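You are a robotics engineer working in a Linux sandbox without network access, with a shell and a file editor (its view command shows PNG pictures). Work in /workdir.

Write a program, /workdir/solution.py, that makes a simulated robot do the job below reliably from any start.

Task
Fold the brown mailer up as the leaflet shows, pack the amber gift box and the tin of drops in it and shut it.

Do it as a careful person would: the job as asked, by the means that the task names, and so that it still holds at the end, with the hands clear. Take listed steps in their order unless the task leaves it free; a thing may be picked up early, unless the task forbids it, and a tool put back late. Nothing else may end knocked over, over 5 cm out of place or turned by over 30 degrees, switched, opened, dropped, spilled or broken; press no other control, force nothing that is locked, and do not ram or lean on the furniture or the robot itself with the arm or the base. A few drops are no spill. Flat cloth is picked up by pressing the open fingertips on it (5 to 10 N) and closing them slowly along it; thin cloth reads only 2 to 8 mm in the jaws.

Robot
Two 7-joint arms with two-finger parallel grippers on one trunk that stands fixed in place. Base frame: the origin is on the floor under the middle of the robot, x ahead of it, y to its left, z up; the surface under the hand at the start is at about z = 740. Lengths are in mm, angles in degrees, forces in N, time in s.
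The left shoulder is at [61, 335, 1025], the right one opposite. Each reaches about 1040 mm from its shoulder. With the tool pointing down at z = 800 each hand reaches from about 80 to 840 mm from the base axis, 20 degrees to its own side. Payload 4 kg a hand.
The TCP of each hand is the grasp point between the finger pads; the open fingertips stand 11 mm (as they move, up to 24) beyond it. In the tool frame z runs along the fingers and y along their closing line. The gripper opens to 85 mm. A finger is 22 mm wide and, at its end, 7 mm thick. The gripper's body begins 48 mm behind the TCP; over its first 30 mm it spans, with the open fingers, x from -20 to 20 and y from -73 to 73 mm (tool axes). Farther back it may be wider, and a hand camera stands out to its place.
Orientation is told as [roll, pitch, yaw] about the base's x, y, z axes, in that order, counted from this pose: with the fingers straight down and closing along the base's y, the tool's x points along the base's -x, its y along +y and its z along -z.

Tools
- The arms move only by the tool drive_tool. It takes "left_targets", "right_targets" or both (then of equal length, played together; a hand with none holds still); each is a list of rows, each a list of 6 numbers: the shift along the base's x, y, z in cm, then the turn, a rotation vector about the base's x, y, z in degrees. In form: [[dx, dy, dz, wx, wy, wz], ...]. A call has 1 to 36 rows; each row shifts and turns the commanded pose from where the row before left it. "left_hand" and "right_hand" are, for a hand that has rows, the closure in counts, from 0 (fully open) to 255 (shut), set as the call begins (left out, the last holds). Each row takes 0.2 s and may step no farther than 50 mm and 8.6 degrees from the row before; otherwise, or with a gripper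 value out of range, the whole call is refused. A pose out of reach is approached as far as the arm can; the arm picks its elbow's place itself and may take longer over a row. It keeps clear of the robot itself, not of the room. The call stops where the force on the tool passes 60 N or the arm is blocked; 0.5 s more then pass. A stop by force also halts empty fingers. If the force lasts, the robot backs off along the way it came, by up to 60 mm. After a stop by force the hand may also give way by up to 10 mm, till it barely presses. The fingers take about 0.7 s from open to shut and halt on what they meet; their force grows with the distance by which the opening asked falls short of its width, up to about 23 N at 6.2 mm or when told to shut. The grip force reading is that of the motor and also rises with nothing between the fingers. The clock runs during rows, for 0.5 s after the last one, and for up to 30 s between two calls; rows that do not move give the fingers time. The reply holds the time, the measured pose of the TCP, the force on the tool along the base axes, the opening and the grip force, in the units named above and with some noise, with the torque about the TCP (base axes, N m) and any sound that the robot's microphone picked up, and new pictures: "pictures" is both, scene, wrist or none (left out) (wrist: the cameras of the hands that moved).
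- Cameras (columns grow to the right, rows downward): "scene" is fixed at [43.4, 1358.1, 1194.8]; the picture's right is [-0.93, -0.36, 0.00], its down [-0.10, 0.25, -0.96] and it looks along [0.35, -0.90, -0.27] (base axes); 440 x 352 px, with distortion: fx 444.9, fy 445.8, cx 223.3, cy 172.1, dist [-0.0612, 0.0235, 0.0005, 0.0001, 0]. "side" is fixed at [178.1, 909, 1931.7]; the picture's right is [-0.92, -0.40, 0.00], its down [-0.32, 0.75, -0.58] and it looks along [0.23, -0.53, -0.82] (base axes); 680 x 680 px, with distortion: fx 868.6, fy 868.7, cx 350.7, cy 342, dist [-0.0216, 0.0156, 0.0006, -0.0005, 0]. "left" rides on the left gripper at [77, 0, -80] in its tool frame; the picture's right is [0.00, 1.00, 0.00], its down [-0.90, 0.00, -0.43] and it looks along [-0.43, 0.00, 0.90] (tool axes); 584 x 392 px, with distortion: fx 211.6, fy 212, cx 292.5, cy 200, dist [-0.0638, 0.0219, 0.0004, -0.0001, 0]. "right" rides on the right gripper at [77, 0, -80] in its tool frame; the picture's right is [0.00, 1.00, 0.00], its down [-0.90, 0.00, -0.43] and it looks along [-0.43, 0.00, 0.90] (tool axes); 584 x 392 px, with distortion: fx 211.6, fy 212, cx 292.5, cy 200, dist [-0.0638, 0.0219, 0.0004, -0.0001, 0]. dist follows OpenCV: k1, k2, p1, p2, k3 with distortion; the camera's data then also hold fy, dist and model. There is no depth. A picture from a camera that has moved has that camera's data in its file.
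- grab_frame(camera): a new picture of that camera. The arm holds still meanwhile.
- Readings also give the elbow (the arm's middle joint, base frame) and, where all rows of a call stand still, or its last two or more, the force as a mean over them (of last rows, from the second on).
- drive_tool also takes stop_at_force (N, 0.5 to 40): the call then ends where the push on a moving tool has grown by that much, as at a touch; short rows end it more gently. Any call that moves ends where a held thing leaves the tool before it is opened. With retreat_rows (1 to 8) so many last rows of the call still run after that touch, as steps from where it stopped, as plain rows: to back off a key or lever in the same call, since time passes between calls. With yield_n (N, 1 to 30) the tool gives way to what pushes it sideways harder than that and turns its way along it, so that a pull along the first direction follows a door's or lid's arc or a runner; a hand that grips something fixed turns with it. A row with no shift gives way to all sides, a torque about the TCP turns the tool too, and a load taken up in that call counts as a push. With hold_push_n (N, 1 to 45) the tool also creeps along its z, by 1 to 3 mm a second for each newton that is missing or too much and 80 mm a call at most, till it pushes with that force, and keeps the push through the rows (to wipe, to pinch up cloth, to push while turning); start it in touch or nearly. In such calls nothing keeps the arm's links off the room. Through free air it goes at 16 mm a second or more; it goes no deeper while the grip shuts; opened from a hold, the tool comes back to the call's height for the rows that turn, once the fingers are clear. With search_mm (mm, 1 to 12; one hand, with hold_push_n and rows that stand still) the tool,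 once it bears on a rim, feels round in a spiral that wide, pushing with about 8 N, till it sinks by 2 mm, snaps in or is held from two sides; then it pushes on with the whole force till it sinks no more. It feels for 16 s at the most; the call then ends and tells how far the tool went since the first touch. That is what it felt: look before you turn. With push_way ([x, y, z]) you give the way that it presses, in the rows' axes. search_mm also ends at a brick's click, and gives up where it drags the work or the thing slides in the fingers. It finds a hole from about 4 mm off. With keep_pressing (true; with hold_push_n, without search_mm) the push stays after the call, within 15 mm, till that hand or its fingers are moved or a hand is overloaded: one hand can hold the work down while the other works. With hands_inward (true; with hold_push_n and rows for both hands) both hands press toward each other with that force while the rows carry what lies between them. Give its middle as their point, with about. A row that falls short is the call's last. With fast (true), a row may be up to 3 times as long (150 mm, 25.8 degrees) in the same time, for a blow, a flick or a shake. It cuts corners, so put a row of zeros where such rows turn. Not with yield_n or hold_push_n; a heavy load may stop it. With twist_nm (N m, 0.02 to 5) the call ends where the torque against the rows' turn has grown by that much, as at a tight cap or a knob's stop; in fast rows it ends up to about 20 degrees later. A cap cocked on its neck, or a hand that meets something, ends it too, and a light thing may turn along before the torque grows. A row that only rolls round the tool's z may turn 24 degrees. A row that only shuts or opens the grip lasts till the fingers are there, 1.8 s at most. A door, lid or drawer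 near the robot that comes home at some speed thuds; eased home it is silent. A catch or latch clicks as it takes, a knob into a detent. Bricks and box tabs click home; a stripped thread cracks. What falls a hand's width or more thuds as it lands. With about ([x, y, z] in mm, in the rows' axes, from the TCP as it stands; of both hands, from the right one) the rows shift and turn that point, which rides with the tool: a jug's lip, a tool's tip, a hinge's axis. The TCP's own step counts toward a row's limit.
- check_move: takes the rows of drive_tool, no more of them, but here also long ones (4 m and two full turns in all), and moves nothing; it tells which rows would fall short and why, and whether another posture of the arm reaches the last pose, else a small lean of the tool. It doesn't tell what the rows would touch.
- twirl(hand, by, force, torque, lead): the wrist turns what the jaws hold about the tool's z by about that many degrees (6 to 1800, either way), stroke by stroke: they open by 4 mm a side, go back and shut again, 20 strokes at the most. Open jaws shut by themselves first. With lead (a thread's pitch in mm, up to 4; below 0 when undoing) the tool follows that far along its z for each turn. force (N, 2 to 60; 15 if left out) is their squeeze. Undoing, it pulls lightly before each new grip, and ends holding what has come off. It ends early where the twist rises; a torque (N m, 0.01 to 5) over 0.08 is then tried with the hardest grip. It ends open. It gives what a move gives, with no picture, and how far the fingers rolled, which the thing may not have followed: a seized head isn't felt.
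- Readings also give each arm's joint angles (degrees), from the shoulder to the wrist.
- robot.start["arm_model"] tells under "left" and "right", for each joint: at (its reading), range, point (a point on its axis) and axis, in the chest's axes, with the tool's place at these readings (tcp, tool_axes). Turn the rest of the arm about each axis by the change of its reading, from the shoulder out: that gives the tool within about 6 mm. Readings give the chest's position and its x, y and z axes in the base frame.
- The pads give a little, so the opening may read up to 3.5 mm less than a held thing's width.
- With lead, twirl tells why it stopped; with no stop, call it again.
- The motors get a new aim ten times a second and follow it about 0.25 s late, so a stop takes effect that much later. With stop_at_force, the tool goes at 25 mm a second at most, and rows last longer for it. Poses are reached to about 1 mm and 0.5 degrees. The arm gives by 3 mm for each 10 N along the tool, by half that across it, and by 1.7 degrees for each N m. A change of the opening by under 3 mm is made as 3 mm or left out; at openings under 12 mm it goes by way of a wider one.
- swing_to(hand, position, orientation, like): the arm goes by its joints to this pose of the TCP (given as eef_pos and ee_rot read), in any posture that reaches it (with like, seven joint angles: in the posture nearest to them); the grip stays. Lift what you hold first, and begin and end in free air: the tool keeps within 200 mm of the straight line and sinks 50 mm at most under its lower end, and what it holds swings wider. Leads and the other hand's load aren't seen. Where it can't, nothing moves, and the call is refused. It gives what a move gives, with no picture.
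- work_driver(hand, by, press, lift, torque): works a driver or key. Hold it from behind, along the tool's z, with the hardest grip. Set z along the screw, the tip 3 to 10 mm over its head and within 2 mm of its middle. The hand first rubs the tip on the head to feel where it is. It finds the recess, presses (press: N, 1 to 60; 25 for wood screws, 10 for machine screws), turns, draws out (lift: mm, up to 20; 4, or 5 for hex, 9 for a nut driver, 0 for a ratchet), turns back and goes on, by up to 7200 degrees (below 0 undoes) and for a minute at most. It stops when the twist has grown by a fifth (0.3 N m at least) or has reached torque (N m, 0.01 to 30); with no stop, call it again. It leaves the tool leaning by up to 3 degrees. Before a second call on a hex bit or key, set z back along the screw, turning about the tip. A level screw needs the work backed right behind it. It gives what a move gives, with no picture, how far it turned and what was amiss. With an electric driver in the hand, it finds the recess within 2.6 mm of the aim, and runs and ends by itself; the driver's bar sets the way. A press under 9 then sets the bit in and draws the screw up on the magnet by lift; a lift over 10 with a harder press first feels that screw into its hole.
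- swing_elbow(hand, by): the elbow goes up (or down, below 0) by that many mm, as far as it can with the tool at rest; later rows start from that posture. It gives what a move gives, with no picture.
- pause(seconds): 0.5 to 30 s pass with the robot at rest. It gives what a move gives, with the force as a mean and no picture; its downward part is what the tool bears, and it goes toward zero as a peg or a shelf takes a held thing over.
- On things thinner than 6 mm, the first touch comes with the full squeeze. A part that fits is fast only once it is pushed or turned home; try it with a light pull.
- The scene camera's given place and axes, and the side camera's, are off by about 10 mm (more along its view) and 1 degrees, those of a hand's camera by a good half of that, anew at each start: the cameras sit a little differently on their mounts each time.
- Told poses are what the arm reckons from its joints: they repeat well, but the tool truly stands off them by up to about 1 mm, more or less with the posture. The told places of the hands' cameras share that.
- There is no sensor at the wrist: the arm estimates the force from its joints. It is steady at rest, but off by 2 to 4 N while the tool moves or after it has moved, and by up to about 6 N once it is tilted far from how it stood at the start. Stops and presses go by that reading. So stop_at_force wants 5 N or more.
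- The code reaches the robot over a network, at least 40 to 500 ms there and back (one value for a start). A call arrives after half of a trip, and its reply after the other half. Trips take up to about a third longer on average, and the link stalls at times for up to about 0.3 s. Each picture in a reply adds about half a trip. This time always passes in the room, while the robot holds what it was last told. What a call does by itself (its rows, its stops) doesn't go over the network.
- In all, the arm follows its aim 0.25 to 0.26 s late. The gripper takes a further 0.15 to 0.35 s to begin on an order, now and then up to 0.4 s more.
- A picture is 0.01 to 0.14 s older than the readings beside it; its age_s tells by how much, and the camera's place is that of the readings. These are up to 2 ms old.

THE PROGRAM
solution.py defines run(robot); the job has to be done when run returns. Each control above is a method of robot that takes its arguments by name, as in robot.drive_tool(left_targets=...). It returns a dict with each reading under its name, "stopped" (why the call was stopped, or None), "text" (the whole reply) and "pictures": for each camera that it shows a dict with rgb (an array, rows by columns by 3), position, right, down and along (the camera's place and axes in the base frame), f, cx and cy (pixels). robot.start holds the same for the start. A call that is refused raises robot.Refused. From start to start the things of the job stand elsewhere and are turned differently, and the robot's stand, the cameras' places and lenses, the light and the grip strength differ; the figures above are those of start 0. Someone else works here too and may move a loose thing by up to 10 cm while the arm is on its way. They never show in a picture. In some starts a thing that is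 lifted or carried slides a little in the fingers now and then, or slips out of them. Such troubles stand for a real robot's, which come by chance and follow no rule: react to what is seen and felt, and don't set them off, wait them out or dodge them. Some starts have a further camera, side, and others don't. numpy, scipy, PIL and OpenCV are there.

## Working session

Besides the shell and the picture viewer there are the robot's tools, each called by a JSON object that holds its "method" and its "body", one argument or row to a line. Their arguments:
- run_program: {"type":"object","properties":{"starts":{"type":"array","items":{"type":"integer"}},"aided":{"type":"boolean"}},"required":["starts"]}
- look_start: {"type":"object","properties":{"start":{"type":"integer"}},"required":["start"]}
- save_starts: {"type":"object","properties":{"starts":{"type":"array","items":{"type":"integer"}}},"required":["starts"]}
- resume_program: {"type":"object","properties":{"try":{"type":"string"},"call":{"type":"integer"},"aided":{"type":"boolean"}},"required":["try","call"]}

Start 0 reads:
time_s: 0.0
left_eef_pos: [481.7, 531.4, 1062.1]
left_ee_rot: [0.0, -0.1, 0.5]
left_contact_force: [0.0, 0.0, 0.0]
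left_ft_torque: [0.0, 0.0, 0.0]
left_grip_width: 85.2
left_grip_force: 0.0
left_joint angles: [6.1, 26.6, 51.8, 77.6, -20.8, 85.4, -136.2]
left_elbow: [253.1, 316.9, 1398.8]
right_eef_pos: [376.5, 8.9, 986.9]
right_ee_rot: [0.0, 0.0, 0.0]
right_contact_force: [0.0, 0.0, 0.0]
right_ft_torque: [0.0, 0.0, 0.0]
right_grip_width: 85.2
right_grip_force: 0.1
right_joint angles: [45.4, 23.9, -2.1, 87.2, 1.0, 68.9, 132.4]
right_elbow: [183.9, -211.9, 1409.2]
chest position: [0.2, 0.0, 1024.8]
chest axes: [[1.0, 0.0004, 0.0], [-0.0004, 1.0, 0.0], [0.0, 0.0, 1.0]]
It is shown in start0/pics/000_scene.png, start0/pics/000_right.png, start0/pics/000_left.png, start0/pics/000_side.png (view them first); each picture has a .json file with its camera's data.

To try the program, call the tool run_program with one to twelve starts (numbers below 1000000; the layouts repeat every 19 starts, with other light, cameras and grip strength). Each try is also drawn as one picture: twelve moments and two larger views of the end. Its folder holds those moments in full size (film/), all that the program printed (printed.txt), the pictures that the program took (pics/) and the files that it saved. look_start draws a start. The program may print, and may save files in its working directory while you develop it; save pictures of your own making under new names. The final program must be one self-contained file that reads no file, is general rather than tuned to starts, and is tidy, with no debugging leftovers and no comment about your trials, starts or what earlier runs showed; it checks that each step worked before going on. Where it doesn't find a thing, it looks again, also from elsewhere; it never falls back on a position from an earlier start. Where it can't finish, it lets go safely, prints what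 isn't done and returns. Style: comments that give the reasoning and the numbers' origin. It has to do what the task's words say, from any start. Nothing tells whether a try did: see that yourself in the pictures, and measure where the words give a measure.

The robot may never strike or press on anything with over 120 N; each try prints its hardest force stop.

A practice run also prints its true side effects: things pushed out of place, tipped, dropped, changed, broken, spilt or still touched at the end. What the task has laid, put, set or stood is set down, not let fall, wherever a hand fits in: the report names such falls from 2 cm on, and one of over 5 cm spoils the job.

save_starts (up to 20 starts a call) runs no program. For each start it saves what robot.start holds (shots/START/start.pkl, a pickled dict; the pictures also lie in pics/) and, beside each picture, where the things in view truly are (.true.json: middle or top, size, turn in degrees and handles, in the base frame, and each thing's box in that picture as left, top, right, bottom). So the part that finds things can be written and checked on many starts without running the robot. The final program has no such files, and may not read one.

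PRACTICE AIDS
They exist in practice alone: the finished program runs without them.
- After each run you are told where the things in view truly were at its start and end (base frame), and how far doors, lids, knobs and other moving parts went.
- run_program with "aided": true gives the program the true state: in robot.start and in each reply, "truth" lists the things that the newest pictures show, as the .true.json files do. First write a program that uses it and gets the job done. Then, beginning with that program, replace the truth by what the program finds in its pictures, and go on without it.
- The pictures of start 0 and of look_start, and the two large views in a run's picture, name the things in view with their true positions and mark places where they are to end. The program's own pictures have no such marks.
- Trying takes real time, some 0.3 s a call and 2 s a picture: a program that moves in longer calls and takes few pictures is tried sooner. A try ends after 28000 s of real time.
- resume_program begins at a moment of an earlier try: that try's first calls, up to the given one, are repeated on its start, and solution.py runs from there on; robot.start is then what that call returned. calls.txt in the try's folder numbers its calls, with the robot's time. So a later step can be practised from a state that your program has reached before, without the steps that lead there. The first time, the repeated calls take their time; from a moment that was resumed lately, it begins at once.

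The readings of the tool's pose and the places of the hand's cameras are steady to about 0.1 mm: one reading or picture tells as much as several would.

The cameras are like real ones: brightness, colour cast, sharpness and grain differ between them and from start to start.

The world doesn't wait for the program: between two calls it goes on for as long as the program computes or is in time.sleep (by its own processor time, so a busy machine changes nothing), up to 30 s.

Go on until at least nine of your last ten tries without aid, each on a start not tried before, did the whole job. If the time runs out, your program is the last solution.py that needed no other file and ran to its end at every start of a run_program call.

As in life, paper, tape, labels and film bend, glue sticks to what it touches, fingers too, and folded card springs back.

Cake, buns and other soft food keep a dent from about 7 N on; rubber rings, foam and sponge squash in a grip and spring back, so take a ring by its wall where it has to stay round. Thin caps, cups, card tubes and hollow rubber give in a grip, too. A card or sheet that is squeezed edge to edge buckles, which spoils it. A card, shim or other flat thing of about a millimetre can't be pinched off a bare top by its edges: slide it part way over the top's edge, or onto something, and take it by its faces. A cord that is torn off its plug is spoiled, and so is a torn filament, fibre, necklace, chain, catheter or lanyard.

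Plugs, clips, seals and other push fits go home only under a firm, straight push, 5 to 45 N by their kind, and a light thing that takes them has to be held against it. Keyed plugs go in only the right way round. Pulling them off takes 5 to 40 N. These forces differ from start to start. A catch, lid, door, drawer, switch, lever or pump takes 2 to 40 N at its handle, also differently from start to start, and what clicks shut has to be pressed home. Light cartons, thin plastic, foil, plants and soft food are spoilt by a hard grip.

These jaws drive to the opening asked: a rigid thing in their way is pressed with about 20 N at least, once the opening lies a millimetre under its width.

```bash
cd /workdir; ls -laR . | head -80; nproc; free -g; python3 -V
```

```text
.:
total 16
drwxr-xr-x  4 agent agent 4096 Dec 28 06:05 .
drwxr-xr-x 22 root  root  4096 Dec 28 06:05 ..
drwxr-xr-x  2 agent agent 4096 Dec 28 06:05 pics
drwxr-xr-x  3 agent agent 4096 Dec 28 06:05 start0

./pics:
total 8
drwxr-xr-x 2 agent agent 4096 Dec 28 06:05 .
drwxr-xr-x 4 agent agent 4096 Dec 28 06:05 ..

./start0:
total 12
drwxr-xr-x 3 agent agent 4096 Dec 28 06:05 .
drwxr-xr-x 4 agent agent 4096 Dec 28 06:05 ..
drwxr-xr-x 2 agent agent 4096 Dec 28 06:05 pics

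./start0/pics:
total 1484
drwxr-xr-x 2 agent agent   4096 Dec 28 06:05 .
drwxr-xr-x 3 agent agent   4096 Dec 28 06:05 ..
-rw-r--r-- 1 agent agent    273 Jan  1  1970 000_left.json
-rw-r--r-- 1 agent agent 306759 Jan  1  1970 000_left.png
-rw-r--r-- 1 agent agent    271 Jan  1  1970 000_right.json
-rw-r--r-- 1 agent agent 314199 Jan  1  1970 000_right.png
-rw-r--r-- 1 agent agent    272 Jan  1  1970 000_scene.json
-rw-r--r-- 1 agent agent 257491 Jan  1  1970 000_scene.png
-rw-r--r-- 1 agent agent    274 Jan  1  1970 000_side.json
-rw-r--r-- 1 agent agent 611781 Jan  1  1970 000_side.png
2
               total        used        free      shared  buff/cache   available
Mem:               3           0           3           0           0           3
Swap:              0           0           0
Python 3.13.15
```

View /workdir/start0/pics/000_scene.png

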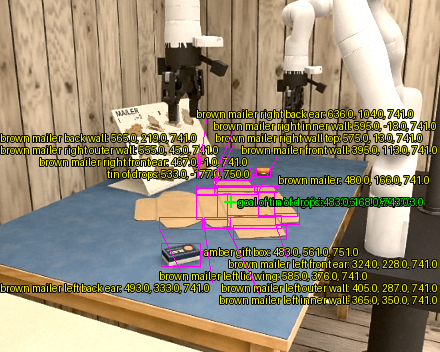

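View /workdir/start0/pics/000_side.png

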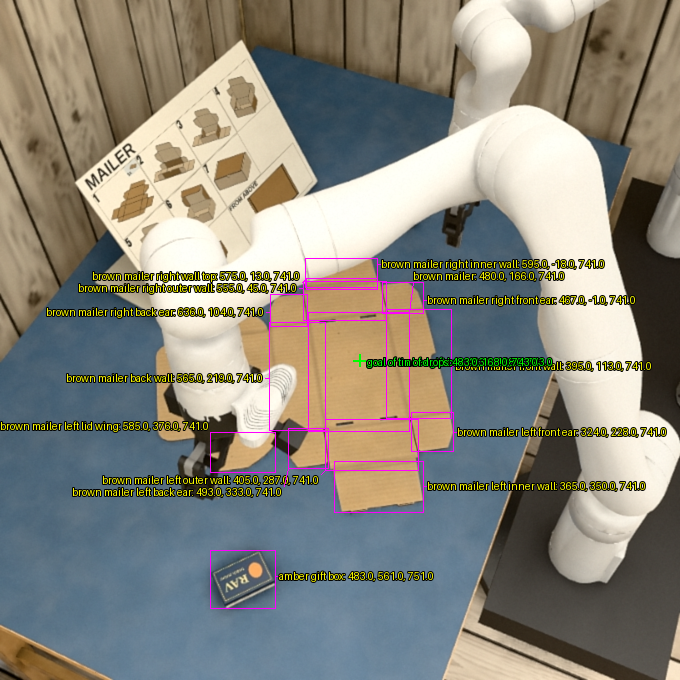

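View /workdir/start0/pics/000_left.png

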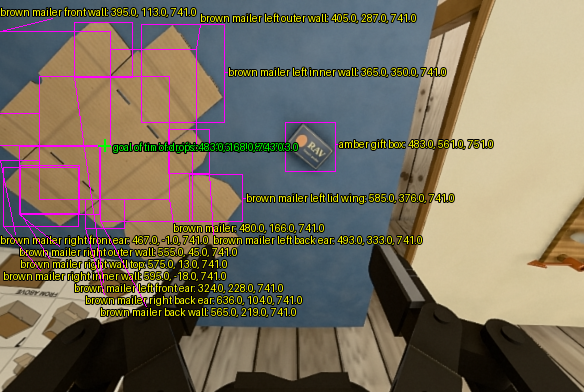

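View /workdir/start0/pics/000_right.png

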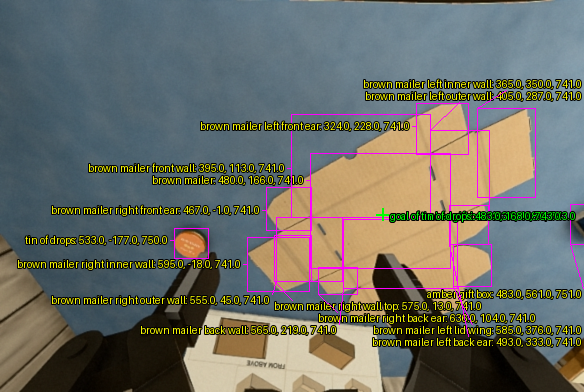

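{"method": "save_starts", "body": {
  "starts": [0,1,2,3,4,5,6,7,8,9,10,11,12,13,14,15,16,17,18]
}}

```text
shots/0: start.pkl, pics/000_scene.true.json, pics/000_right.true.json, pics/000_left.true.json, pics/000_side.true.json
shots/1: start.pkl, pics/000_scene.true.json, pics/000_right.true.json, pics/000_left.true.json, pics/000_side.true.json
shots/2: start.pkl, pics/000_scene.true.json, pics/000_right.true.json, pics/000_left.true.json, pics/000_side.true.json
shots/3: start.pkl, pics/000_scene.true.json, pics/000_right.true.json, pics/000_left.true.json, pics/000_side.true.json
shots/4: start.pkl, pics/000_scene.true.json, pics/000_right.true.json, pics/000_left.true.json, pics/000_side.true.json
shots/5: start.pkl, pics/000_scene.true.json, pics/000_right.true.json, pics/000_left.true.json, pics/000_side.true.json
shots/6: start.pkl, pics/000_scene.true.json, pics/000_right.true.json, pics/000_left.true.json, pics/000_side.true.json
shots/7: start.pkl, pics/000_scene.true.json, pics/000_right.true.json, pics/000_left.true.json, pics/000_side.true.json
shots/8: start.pkl, pics/000_scene.true.json, pics/000_right.true.json, pics/000_left.true.json, pics/000_side.true.json
shots/9: start.pkl, pics/000_scene.true.json, pics/000_right.true.json, pics/000_left.true.json, pics/000_side.true.json
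shots/10: start.pkl, pics/000_scene.true.json, pics/000_right.true.json, pics/000_left.true.json, pics/000_side.true.json
shots/11: start.pkl, pics/000_scene.true.json, pics/000_right.true.json, pics/000_left.true.json, pics/000_side.true.json
shots/12: start.pkl, pics/000_scene.true.json, pics/000_right.true.json, pics/000_left.true.json, pics/000_side.true.json
shots/13: start.pkl, pics/000_scene.true.json, pics/000_right.true.json, pics/000_left.true.json, pics/000_side.true.json
shots/14: start.pkl, pics/000_scene.true.json, pics/000_right.true.json, pics/000_left.true.json, pics/000_side.true.json
shots/15: start.pkl, pics/000_scene.true.json, pics/000_right.true.json, pics/000_left.true.json, pics/000_side.true.json
shots/16: start.pkl, pics/000_scene.true.json, pics/000_right.true.json, pics/000_left.true.json, pics/000_side.true.json
shots/17: start.pkl, pics/000_scene.true.json, pics/000_right.true.json, pics/000_left.true.json, pics/000_side.true.json
shots/18: start.pkl, pics/000_scene.true.json, pics/000_right.true.json, pics/000_left.true.json, pics/000_side.true.json
```

```bash
cd /workdir; ls -R shots | head -40; cat start0/pics/*.json; pip list 2>/dev/null
```

```text
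shots:
0
1
10
11
12
13
14
15
16
17
18
2
3
4
5
6
7
8
9

shots/0:
pics
start.pkl

shots/0/pics:
000_left.json
000_left.png
000_left.true.json
000_right.json
000_right.png
000_right.true.json
000_scene.json
000_scene.png
000_scene.true.json
000_side.json
000_side.png
000_side.true.json

shots/1:
{"position": [405.4, 530.8, 1142.6], "right": [-0.0089, 1.0, -0.0005], "down": [0.9017, 0.0083, 0.4323], "along": [0.4323, 0.0034, -0.9018], "f": 211.6, "cx": 292.5, "cy": 200.0, "fy": 212.0, "dist": [-0.0638, 0.0219, 0.0004, -0.0001, 0], "model": "radial", "age_s": 0.042}{"position": [298.3, 9.0, 1067.2], "right": [-0.0019, 1.0, -0.0001], "down": [0.9022, 0.0017, 0.4311], "along": [0.4311, 0.0007, -0.9022], "f": 211.6, "cx": 292.5, "cy": 200.0, "fy": 212.0, "dist": [-0.0638, 0.0219, 0.0004, -0.0001, 0], "model": "radial", "age_s": 0.047}{"position": [43.4, 1358.1, 1194.8], "right": [-0.932, -0.3623, 0.0], "down": [-0.0989, 0.2545, -0.962], "along": [0.3486, -0.8966, -0.273], "f": 444.9, "cx": 223.3, "cy": 172.1, "fy": 445.8, "dist": [-0.0612, 0.0235, 0.0005, 0.0001, 0], "model": "radial", "age_s": 0.056}{"position": [178.1, 909.0, 1931.7], "right": [-0.9174, -0.398, 0.0], "down": [-0.3249, 0.749, -0.5775], "along": [0.2298, -0.5298, -0.8164], "f": 868.6, "cx": 350.7, "cy": 342.0, "fy": 868.7, "dist": [-0.0216, 0.0156, 0.0006, -0.0005, 0], "model": "radial", "age_s": 0.098}
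```

```bash
cd /workdir; cat shots/0/pics/000_side.true.json; echo; python3 -c "
import pickle
d=pickle.load(open('shots/0/start.pkl','rb'))
for k,v in d.items():
    if k=='pictures':
        for c,p in v.items(): print(c,{a:(b if a!='rgb' else b.shape) for a,b in p.items()})
    else: print(k,':',v)
"; python3 -c "
import numpy,scipy,cv2,PIL; print(numpy.__version__,scipy.__version__,cv2.__version__,PIL.__version__)"; python3 -c "import matplotlib; print('mpl')"; python3 -c "import mujoco; print('mj')"; which gcc g++ cc
```

```text
{"time_s": 0.0, "things": [{"name": "brown mailer", "centre": [480.0, 166.0, 741.0], "size": [216.0, 133.0, 3.0], "yaw": -58.0, "tilt": 0, "foot_top_z": [740.0, 743.0], "box": [308, 312, 409, 431]}, {"name": "amber gift box", "centre": [483.0, 561.0, 751.0], "size": [75.0, 50.0, 22.0], "yaw": 50.0, "tilt": 0, "foot_top_z": [740.0, 762.0], "box": [210, 550, 275, 608]}, {"name": "brown mailer inside", "top": [483.0, 168.0, 743.0], "size": [172.0, 106.0], "yaw": -58.0}, {"name": "tin of drops", "centre": [533.0, -177.0, 750.0], "size": [54.0, 54.0, 20.0], "yaw": 60.0, "tilt": 0, "foot_top_z": [740.0, 760.0]}, {"name": "brown mailer right front ear", "centre": [467.0, -1.0, 741.0], "handles": [[484.0, -20.0, 741.0]], "moves": "turns", "axis": [-0.85, -0.53, 0.0], "pivot": [450.0, 23.0, 741.0], "now": -0.0, "shut_open": [90.0, 0.0], "box": [382, 282, 423, 313]}, {"name": "brown mailer front wall", "centre": [395.0, 113.0, 741.0], "moves": "turns", "axis": [-0.53, 0.85, 0.0], "pivot": [424.0, 131.0, 741.0], "now": 0.0, "shut_open": [90.0, 0.0], "box": [386, 309, 451, 418]}, {"name": "brown mailer right outer wall", "centre": [555.0, 45.0, 741.0], "moves": "turns", "axis": [-0.85, -0.53, 0.0], "pivot": [537.0, 74.0, 741.0], "now": 0.0, "shut_open":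 [90.0, 0.0], "box": [303, 281, 386, 320]}, {"name": "brown mailer right wall top", "centre": [575.0, 13.0, 741.0], "moves": "turns", "axis": [-0.85, -0.53, 0.0], "pivot": [573.0, 16.0, 741.0], "now": 0.0, "shut_open": [90.0, 0.0], "box": [306, 278, 377, 289]}, {"name": "brown mailer right inner wall", "centre": [595.0, -18.0, 741.0], "handles": [[608.0, -40.0, 741.0]], "moves": "turns", "axis": [-0.85, -0.53, 0.0], "pivot": [577.0, 10.0, 741.0], "now": 0.0, "shut_open": [90.0, 0.0], "box": [305, 258, 377, 287]}, {"name": "brown mailer left front ear", "centre": [324.0, 228.0, 741.0], "handles": [[315.0, 251.0, 741.0]], "moves": "turns", "axis": [0.85, 0.53, 0.0], "pivot": [339.0, 201.0, 741.0], "now": -0.0, "shut_open": [90.0, 0.0], "box": [411, 412, 453, 451]}, {"name": "brown mailer right back ear", "centre": [636.0, 104.0, 741.0], "handles": [[645.0, 81.0, 741.0]], "moves": "turns", "axis": [-0.85, -0.53, 0.0], "pivot": [621.0, 130.0, 741.0], "now": 0.0, "shut_open": [90.0, 0.0], "box": [270, 294, 307, 326]}, {"name": "brown mailer left lid wing", "centre": [585.0, 376.0, 741.0], "handles": [[584.0, 405.0, 741.0]], "moves": "turns", "axis": [0.85, 0.53, 0.0], "pivot": [597.0, 353.0, 741.0], "now": 0.0, "shut_open": [90.0, 0.0], "box": [210, 432, 275, 472]}, {"name": "brown mailer left outer wall", "centre": [405.0, 287.0, 741.0], "moves": "turns", "axis": [0.85, 0.53, 0.0], "pivot": [423.0, 258.0, 741.0], "now": 0.0, "shut_open": [90.0, 0.0], "box": [325, 419, 418, 470]}, {"name": "brown mailer back wall", "centre": [565.0, 219.0, 741.0], "moves": "turns", "axis": [0.53, -0.85, 0.0], "pivot": [536.0, 201.0, 741.0], "now": -0.0, "shut_open": [90.0, 0.0], "box": [269, 322, 325, 430]}, {"name": "brown mailer left back ear", "centre": [493.0, 333.0, 741.0], "handles": [[477.0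, 352.0, 741.0]], "moves": "turns", "axis": [0.85, 0.53, 0.0], "pivot": [510.0, 308.0, 741.0], "now": 0.0, "shut_open": [90.0, 0.0], "box": [288, 428, 328, 468]}, {"name": "brown mailer left inner wall", "centre": [365.0, 350.0, 741.0], "handles": [[352.0, 372.0, 741.0]], "moves": "turns", "axis": [0.85, 0.53, 0.0], "pivot": [383.0, 321.0, 741.0], "now": 0.0, "shut_open": [90.0, 0.0], "box": [334, 461, 423, 512]}]}
stopped : None
text : time_s: 0.0
left_eef_pos: [481.7, 531.4, 1062.1]
left_ee_rot: [0.0, -0.1, 0.5]
left_contact_force: [0.0, 0.0, 0.0]
left_ft_torque: [0.0, 0.0, 0.0]
left_grip_width: 85.2
left_grip_force: 0.0
left_joint angles: [6.1, 26.6, 51.8, 77.6, -20.8, 85.4, -136.2]
left_elbow: [253.1, 316.9, 1398.8]
right_eef_pos: [376.5, 8.9, 986.9]
right_ee_rot: [0.0, 0.0, 0.0]
right_contact_force: [0.0, 0.0, 0.0]
right_ft_torque: [0.0, 0.0, 0.0]
right_grip_width: 85.2
right_grip_force: 0.1
right_joint angles: [45.4, 23.9, -2.1, 87.2, 1.0, 68.9, 132.4]
right_elbow: [183.9, -211.9, 1409.2]
chest position: [0.2, 0.0, 1024.8]
chest axes: [[1.0, 0.0004, 0.0], [-0.0004, 1.0, 0.0], [0.0, 0.0, 1.0]]
time_s : 0.0
left_eef_pos : [481.7, 531.4, 1062.1]
left_ee_rot : [0.0, -0.1, 0.5]
left_contact_force : [0.0, 0.0, 0.0]
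left_ft_torque : [0.0, 0.0, 0.0]
left_grip_width : 85.2
left_grip_force : 0.0
left_joint angles : [6.1, 26.6, 51.8, 77.6, -20.8, 85.4, -136.2]
left_elbow : [253.1, 316.9, 1398.8]
right_eef_pos : [376.5, 8.9, 986.9]
right_ee_rot : [0.0, 0.0, 0.0]
right_contact_force : [0.0, 0.0, 0.0]
right_ft_torque : [0.0, 0.0, 0.0]
right_grip_width : 85.2
right_grip_force : 0.1
right_joint angles : [45.4, 23.9, -2.1, 87.2, 1.0, 68.9, 132.4]
right_elbow : [183.9, -211.9, 1409.2]
chest position : [0.2, 0.0, 1024.8]
chest axes : [[1.0, 0.0004, 0.0], [-0.0004, 1.0, 0.0], [0.0, 0.0, 1.0]]
scene {'position': array([  43.4, 1358.1, 1194.8]), 'right': array([-0.932 , -0.3623,  0.    ]), 'down': array([-0.0989,  0.2545, -0.962 ]), 'along': array([ 0.3486, -0.8966, -0.273 ]), 'f': 444.9, 'cx': 223.3, 'cy': 172.1, 'fy': 445.8, 'dist': array([-0.0612,  0.0235,  0.0005,  0.0001,  0.    ]), 'model': 'radial', 'age_s': 0.056, 'rgb': (352, 440, 3)}
right {'position': array([ 298.3,    9. , 1067.2]), 'right': array([-1.9e-03,  1.0e+00, -1.0e-04]), 'down': array([0.9022, 0.0017, 0.4311]), 'along': array([ 4.311e-01,  7.000e-04, -9.022e-01]), 'f': 211.6, 'cx': 292.5, 'cy': 200.0, 'fy': 212.0, 'dist': array([-0.0638,  0.0219,  0.0004, -0.0001,  0.    ]), 'model': 'radial', 'age_s': 0.047, 'rgb': (392, 584, 3)}
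left {'position': array([ 405.4,  530.8, 1142.6]), 'right': array([-8.9e-03,  1.0e+00, -5.0e-04]), 'down': array([0.9017, 0.0083, 0.4323]), 'along': array([ 0.4323,  0.0034, -0.9018]), 'f': 211.6, 'cx': 292.5, 'cy': 200.0, 'fy': 212.0, 'dist': array([-0.0638,  0.0219,  0.0004, -0.0001,  0.    ]), 'model': 'radial', 'age_s': 0.042, 'rgb': (392, 584, 3)}
side {'position': array([ 178.1,  909. , 1931.7]), 'right': array([-0.9174, -0.398 ,  0.    ]), 'down': array([-0.3249,  0.749 , -0.5775]), 'along': array([ 0.2298, -0.5298, -0.8164]), 'f': 868.6, 'cx': 350.7, 'cy': 342.0, 'fy': 868.7, 'dist': array([-0.0216,  0.0156,  0.0006, -0.0005,  0.    ]), 'model': 'radial', 'age_s': 0.098, 'rgb': (680, 680, 3)}
arm_model : {'left': {'at': [6.08, 26.63, 51.79, 77.65, -20.78, 85.38, -136.16], 'range': [[-175.0, 175.0], [-126.0, 126.0], [-175.0, 175.0], [2.0, 145.0], [-175.0, 175.0], [-117.0, 117.0], [-175.0, 175.0]], 'point': [[60.0, 330.0, -128.4], [60.6, 335.3, 0.0], [155.0, 331.7, 188.1], [252.8, 317.3, 373.9], [405.7, 457.9, 355.0], [481.4, 531.5, 346.6], [481.8, 531.3, 179.1]], 'axis': [[0.0, 0.0, -1.0], [0.106, 0.9944, 0.0], [0.4458, -0.0475, 0.8939], [-0.6328, 0.6895, 0.3522], [0.7138, 0.6958, -0.0797], [-0.6981, 0.716, -0.0016], [0.0017, -0.0005, -1.0]], 'slides': [False, False, False, False, False, False, False], 'tcp': [482.0, 531.2, 37.1], 'tool_axes': [[-1.0, -0.0075, -0.0017], [-0.0075, 1.0, -0.0005], [0.0017, -0.0005, -1.0]]}, 'right': {'at': [45.35, 23.93, -2.14, 87.17, 0.96, 68.9, 132.37], 'range': [[-175.0, 175.0], [-126.0, 126.0], [-175.0, 175.0], [2.0, 145.0], [-175.0, 175.0], [-117.0, 117.0], [-175.0, 175.0]], 'point': [[60.0, -330.0, -128.4], [63.8, -333.8, 0.0], [128.3, -277.6, 192.3], [183.6, -212.5, 384.7], [309.9, -64.5, 309.8], [376.4, 8.7, 271.7], [376.4, 8.8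, 104.3]], 'axis': [[0.0, 0.0, 1.0], [-0.7114, 0.7027, 0.0], [-0.285, -0.2886, -0.9141], [-0.7349, 0.678, 0.0152], [-0.6286, -0.6895, 0.3597], [-0.7391, 0.6736, -0.0005], [-0.0006, 0.0001, 1.0]], 'slides': [False, False, False, False, False, False, False], 'tcp': [376.5, 8.8, -37.8], 'tool_axes': [[-1.0, -0.0004, -0.0006], [-0.0004, 1.0, -0.0001], [0.0006, -0.0001, -1.0]]}}
2.3.5 1.16.1 4.12.0 12.3.0
mjTraceback (most recent call last):
  File "<string>", line 1, in <module>
    import matplotlib; print('mpl')
    ^^^^^^^^^^^^^^^^^
ModuleNotFoundError: No module named 'matplotlib'
which: no gcc in (/usr/local/sbin:/usr/local/bin:/usr/sbin:/usr/bin:/sbin:/bin)
which: no g++ in (/usr/local/sbin:/usr/local/bin:/usr/sbin:/usr/bin:/sbin:/bin)
which: no cc in (/usr/local/sbin:/usr/local/bin:/usr/sbin:/usr/bin:/sbin:/bin)
```

```bash
cd /workdir; mkdir -p view; cat > tools_sheet.py <<'E'
import pickle,numpy as np,cv2,json,glob
ims=[]
for s in range(19):
    d=pickle.load(open(f'shots/{s}/start.pkl','rb'))
    th={}
    for f in glob.glob(f'shots/{s}/pics/*.true.json'):
        for t in json.load(open(f))['things']: th[t['name']]=t
    print(s,list(d['pictures']),d['left_eef_pos'],d['right_eef_pos'],d['chest position'])
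    for n,t in th.items():
        if 'size' in t: print('    ',n,t.get('centre',t.get('top')),t['size'],t['yaw'])
    im=d['pictures']['side']['rgb'] if 'side' in d['pictures'] else np.zeros((680,680,3),np.uint8)
    im=cv2.resize(im,(400,400),interpolation=cv2.INTER_AREA); cv2.putText(im,str(s),(5,25),0,0.9,(255,0,0),2)
    ims.append(im)
ims.append(ims[0]*0)
cv2.imwrite('view/sides.png',np.vstack([np.hstack(ims[i:i+5]) for i in range(0,20,5)])[...,::-1])
E
python3 tools_sheet.py
```

```text
0 ['scene', 'right', 'left', 'side'] [481.7, 531.4, 1062.1] [376.5, 8.9, 986.9] [0.2, 0.0, 1024.8]
     brown mailer [480.0, 166.0, 741.0] [216.0, 133.0, 3.0] -58.0
     amber gift box [483.0, 561.0, 751.0] [75.0, 50.0, 22.0] 50.0
     brown mailer inside [483.0, 168.0, 743.0] [172.0, 106.0] -58.0
     tin of drops [533.0, -177.0, 750.0] [54.0, 54.0, 20.0] 60.0
1 ['scene', 'right', 'left', 'side'] [441.4, 129.8, 1067.5] [468.1, -276.1, 1017.9] [-0.2, 0.1, 1025.0]
     brown mailer [482.0, 18.0, 741.0] [216.0, 133.0, 3.0] -155.0
     amber gift box [308.0, 172.0, 751.0] [75.0, 50.0, 22.0] 12.0
     brown mailer inside [484.0, 14.0, 743.0] [172.0, 106.0] -155.0
     tin of drops [518.0, -360.0, 750.0] [54.0, 54.0, 20.0] -31.0
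2 ['scene', 'right', 'left', 'side'] [457.9, 292.8, 1040.1] [446.0, -113.9, 1073.5] [-0.0, 0.0, 1024.8]
     brown mailer [533.0, 109.0, 741.0] [216.0, 133.0, 3.0] 156.0
     amber gift box [601.0, 424.0, 751.0] [75.0, 50.0, 22.0] 152.0
     brown mailer inside [532.0, 105.0, 743.0] [172.0, 106.0] 156.0
     tin of drops [416.0, -327.0, 750.0] [54.0, 54.0, 20.0] 93.0
3 ['scene', 'right', 'left', 'side'] [487.3, 240.6, 1034.8] [421.8, -183.9, 1065.6] [-0.1, 0.2, 1025.0]
     brown mailer [507.0, -19.0, 741.0] [216.0, 133.0, 3.0] -144.0
     amber gift box [519.0, 312.0, 751.0] [75.0, 50.0, 22.0] 154.0
     brown mailer inside [509.0, -23.0, 743.0] [172.0, 106.0] -144.0
     tin of drops [414.0, -323.0, 750.0] [54.0, 54.0, 20.0] 139.0
4 ['scene', 'right', 'left', 'side'] [490.2, 235.3, 984.5] [446.1, -111.9, 1071.8] [-0.1, 0.1, 1024.8]
     brown mailer [541.0, 58.0, 741.0] [216.0, 133.0, 3.0] 145.0
     amber gift box [570.0, 326.0, 751.0] [75.0, 50.0, 22.0] -9.0
     brown mailer inside [539.0, 55.0, 743.0] [172.0, 106.0] 145.0
     tin of drops [639.0, -290.0, 750.0] [54.0, 54.0, 20.0] 14.0
5 ['scene', 'right', 'left', 'side'] [509.1, 190.5, 985.9] [551.7, -297.8, 975.2] [0.0, 0.0, 1024.8]
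     brown mailer [431.0, -50.0, 741.0] [216.0, 133.0, 3.0] -89.0
     amber gift box [655.0, 203.0, 751.0] [75.0, 50.0, 22.0] -127.0
     brown mailer inside [435.0, -50.0, 743.0] [172.0, 106.0] -89.0
     tin of drops [607.0, -255.0, 750.0] [54.0, 54.0, 20.0] -81.0
6 ['scene', 'right', 'left', 'side'] [541.3, 313.4, 1014.4] [442.8, -124.2, 1040.5] [-0.1, -0.0, 1025.0]
     brown mailer [502.0, 87.0, 741.0] [216.0, 133.0, 3.0] -111.0
     amber gift box [613.0, 449.0, 751.0] [75.0, 50.0, 22.0] -163.0
     brown mailer inside [505.0, 85.0, 743.0] [172.0, 106.0] -111.0
     tin of drops [647.0, -246.0, 750.0] [54.0, 54.0, 20.0] -64.0
7 ['scene', 'right', 'left', 'side'] [488.7, 237.4, 1060.7] [444.1, -117.9, 1053.1] [0.0, -0.1, 1024.8]
     brown mailer [432.0, 35.0, 741.0] [216.0, 133.0, 3.0] -50.0
     amber gift box [372.0, 361.0, 751.0] [75.0, 50.0, 22.0] -154.0
     brown mailer inside [435.0, 37.0, 743.0] [172.0, 106.0] -50.0
     tin of drops [508.0, -252.0, 750.0] [54.0, 54.0, 20.0] -136.0
8 ['scene', 'right', 'left', 'side'] [491.6, 232.3, 984.6] [527.5, -131.0, 983.8] [0.0, 0.1, 1024.9]
     brown mailer [412.0, 84.0, 741.0] [216.0, 133.0, 3.0] -98.0
     amber gift box [599.0, 293.0, 751.0] [75.0, 50.0, 22.0] -24.0
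     brown mailer inside [416.0, 83.0, 743.0] [172.0, 106.0] -98.0
     tin of drops [470.0, -227.0, 750.0] [54.0, 54.0, 20.0] 62.0
9 ['scene', 'right', 'left', 'side'] [508.4, 192.3, 982.7] [556.1, -289.9, 987.7] [0.0, -0.1, 1024.6]
     brown mailer [437.0, -43.0, 741.0] [216.0, 133.0, 3.0] -55.0
     amber gift box [416.0, 253.0, 751.0] [75.0, 50.0, 22.0] 53.0
     brown mailer inside [440.0, -40.0, 743.0] [172.0, 106.0] -55.0
     tin of drops [360.0, -318.0, 750.0] [54.0, 54.0, 20.0] 141.0
10 ['scene', 'right', 'left', 'side'] [491.7, 231.7, 1015.1] [488.6, -237.9, 1070.2] [0.1, 0.0, 1024.7]
     brown mailer [396.0, -14.0, 741.0] [216.0, 133.0, 3.0] -111.0
     amber gift box [451.0, 321.0, 751.0] [75.0, 50.0, 22.0] -163.0
     brown mailer inside [400.0, -15.0, 743.0] [172.0, 106.0] -111.0
     tin of drops [422.0, -324.0, 750.0] [54.0, 54.0, 20.0] -42.0
11 ['scene', 'right', 'left', 'side'] [531.2, 114.8, 1011.1] [501.9, -376.4, 1018.2] [-0.0, 0.1, 1024.8]
     brown mailer [370.0, -44.0, 741.0] [216.0, 133.0, 3.0] -127.0
     amber gift box [376.0, 254.0, 751.0] [75.0, 50.0, 22.0] -53.0
     brown mailer inside [373.0, -47.0, 743.0] [172.0, 106.0] -127.0
     tin of drops [392.0, -449.0, 750.0] [54.0, 54.0, 20.0] 148.0
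12 ['scene', 'right', 'left', 'side'] [539.5, 64.7, 1072.3] [506.2, -369.8, 999.3] [-0.1, 0.0, 1024.7]
     brown mailer [522.0, -133.0, 741.0] [216.0, 133.0, 3.0] -44.0
     amber gift box [490.0, 239.0, 751.0] [75.0, 50.0, 22.0] 80.0
     brown mailer inside [525.0, -130.0, 743.0] [172.0, 106.0] -44.0
     tin of drops [347.0, -318.0, 750.0] [54.0, 54.0, 20.0] 101.0
13 ['scene', 'right', 'left', 'side'] [528.7, 124.5, 979.9] [513.0, -337.3, 986.0] [-0.1, 0.1, 1024.8]
     brown mailer [519.0, -17.0, 741.0] [216.0, 133.0, 3.0] -60.0
     amber gift box [555.0, 266.0, 751.0] [75.0, 50.0, 22.0] 66.0
     brown mailer inside [522.0, -15.0, 743.0] [172.0, 106.0] -60.0
     tin of drops [507.0, -486.0, 750.0] [54.0, 54.0, 20.0] -154.0
14 ['scene', 'right', 'left', 'side'] [543.3, 4.9, 1066.0] [482.3, -389.8, 1026.3] [-0.2, 0.1, 1024.9]
     brown mailer [435.0, -157.0, 741.0] [216.0, 133.0, 3.0] -49.0
     amber gift box [272.0, 247.0, 751.0] [75.0, 50.0, 22.0] -122.0
     brown mailer inside [438.0, -155.0, 743.0] [172.0, 106.0] -49.0
     tin of drops [462.0, -532.0, 750.0] [54.0, 54.0, 20.0] 100.0
15 ['scene', 'right', 'left', 'side'] [532.9, 107.4, 1005.1] [450.6, -395.9, 1066.3] [-0.0, -0.2, 1024.6]
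     brown mailer [542.0, -123.0, 741.0] [216.0, 133.0, 3.0] -150.0
     amber gift box [596.0, 134.0, 751.0] [75.0, 50.0, 22.0] -109.0
     brown mailer inside [544.0, -126.0, 743.0] [172.0, 106.0] -150.0
     tin of drops [599.0, -536.0, 750.0] [54.0, 54.0, 20.0] 175.0
16 ['scene', 'right', 'left', 'side'] [533.0, 223.2, 992.8] [496.3, -223.1, 1056.7] [-0.1, -0.1, 1024.7]
     brown mailer [459.0, -36.0, 741.0] [216.0, 133.0, 3.0] -144.0
     amber gift box [417.0, 313.0, 751.0] [75.0, 50.0, 22.0] -67.0
     brown mailer inside [461.0, -39.0, 743.0] [172.0, 106.0] -144.0
     tin of drops [512.0, -417.0, 750.0] [54.0, 54.0, 20.0] -147.0
17 ['scene', 'right', 'left', 'side'] [468.7, 505.9, 1064.2] [373.9, -46.6, 1028.2] [-0.1, 0.0, 1024.8]
     brown mailer [422.0, 200.0, 741.0] [216.0, 133.0, 3.0] -152.0
     amber gift box [398.0, 446.0, 751.0] [75.0, 50.0, 22.0] -67.0
     brown mailer inside [424.0, 197.0, 743.0] [172.0, 106.0] -152.0
     tin of drops [610.0, -254.0, 750.0] [54.0, 54.0, 20.0] 18.0
18 ['scene', 'right', 'left', 'side'] [374.2, 37.8, 1058.9] [470.8, -271.8, 1011.3] [0.0, 0.0, 1025.0]
     brown mailer [503.0, -126.0, 741.0] [216.0, 133.0, 3.0] -24.0
     amber gift box [396.0, 261.0, 751.0] [75.0, 50.0, 22.0] 83.0
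     brown mailer inside [505.0, -122.0, 743.0] [172.0, 106.0] -24.0
     tin of drops [355.0, -354.0, 750.0] [54.0, 54.0, 20.0] -133.0
```

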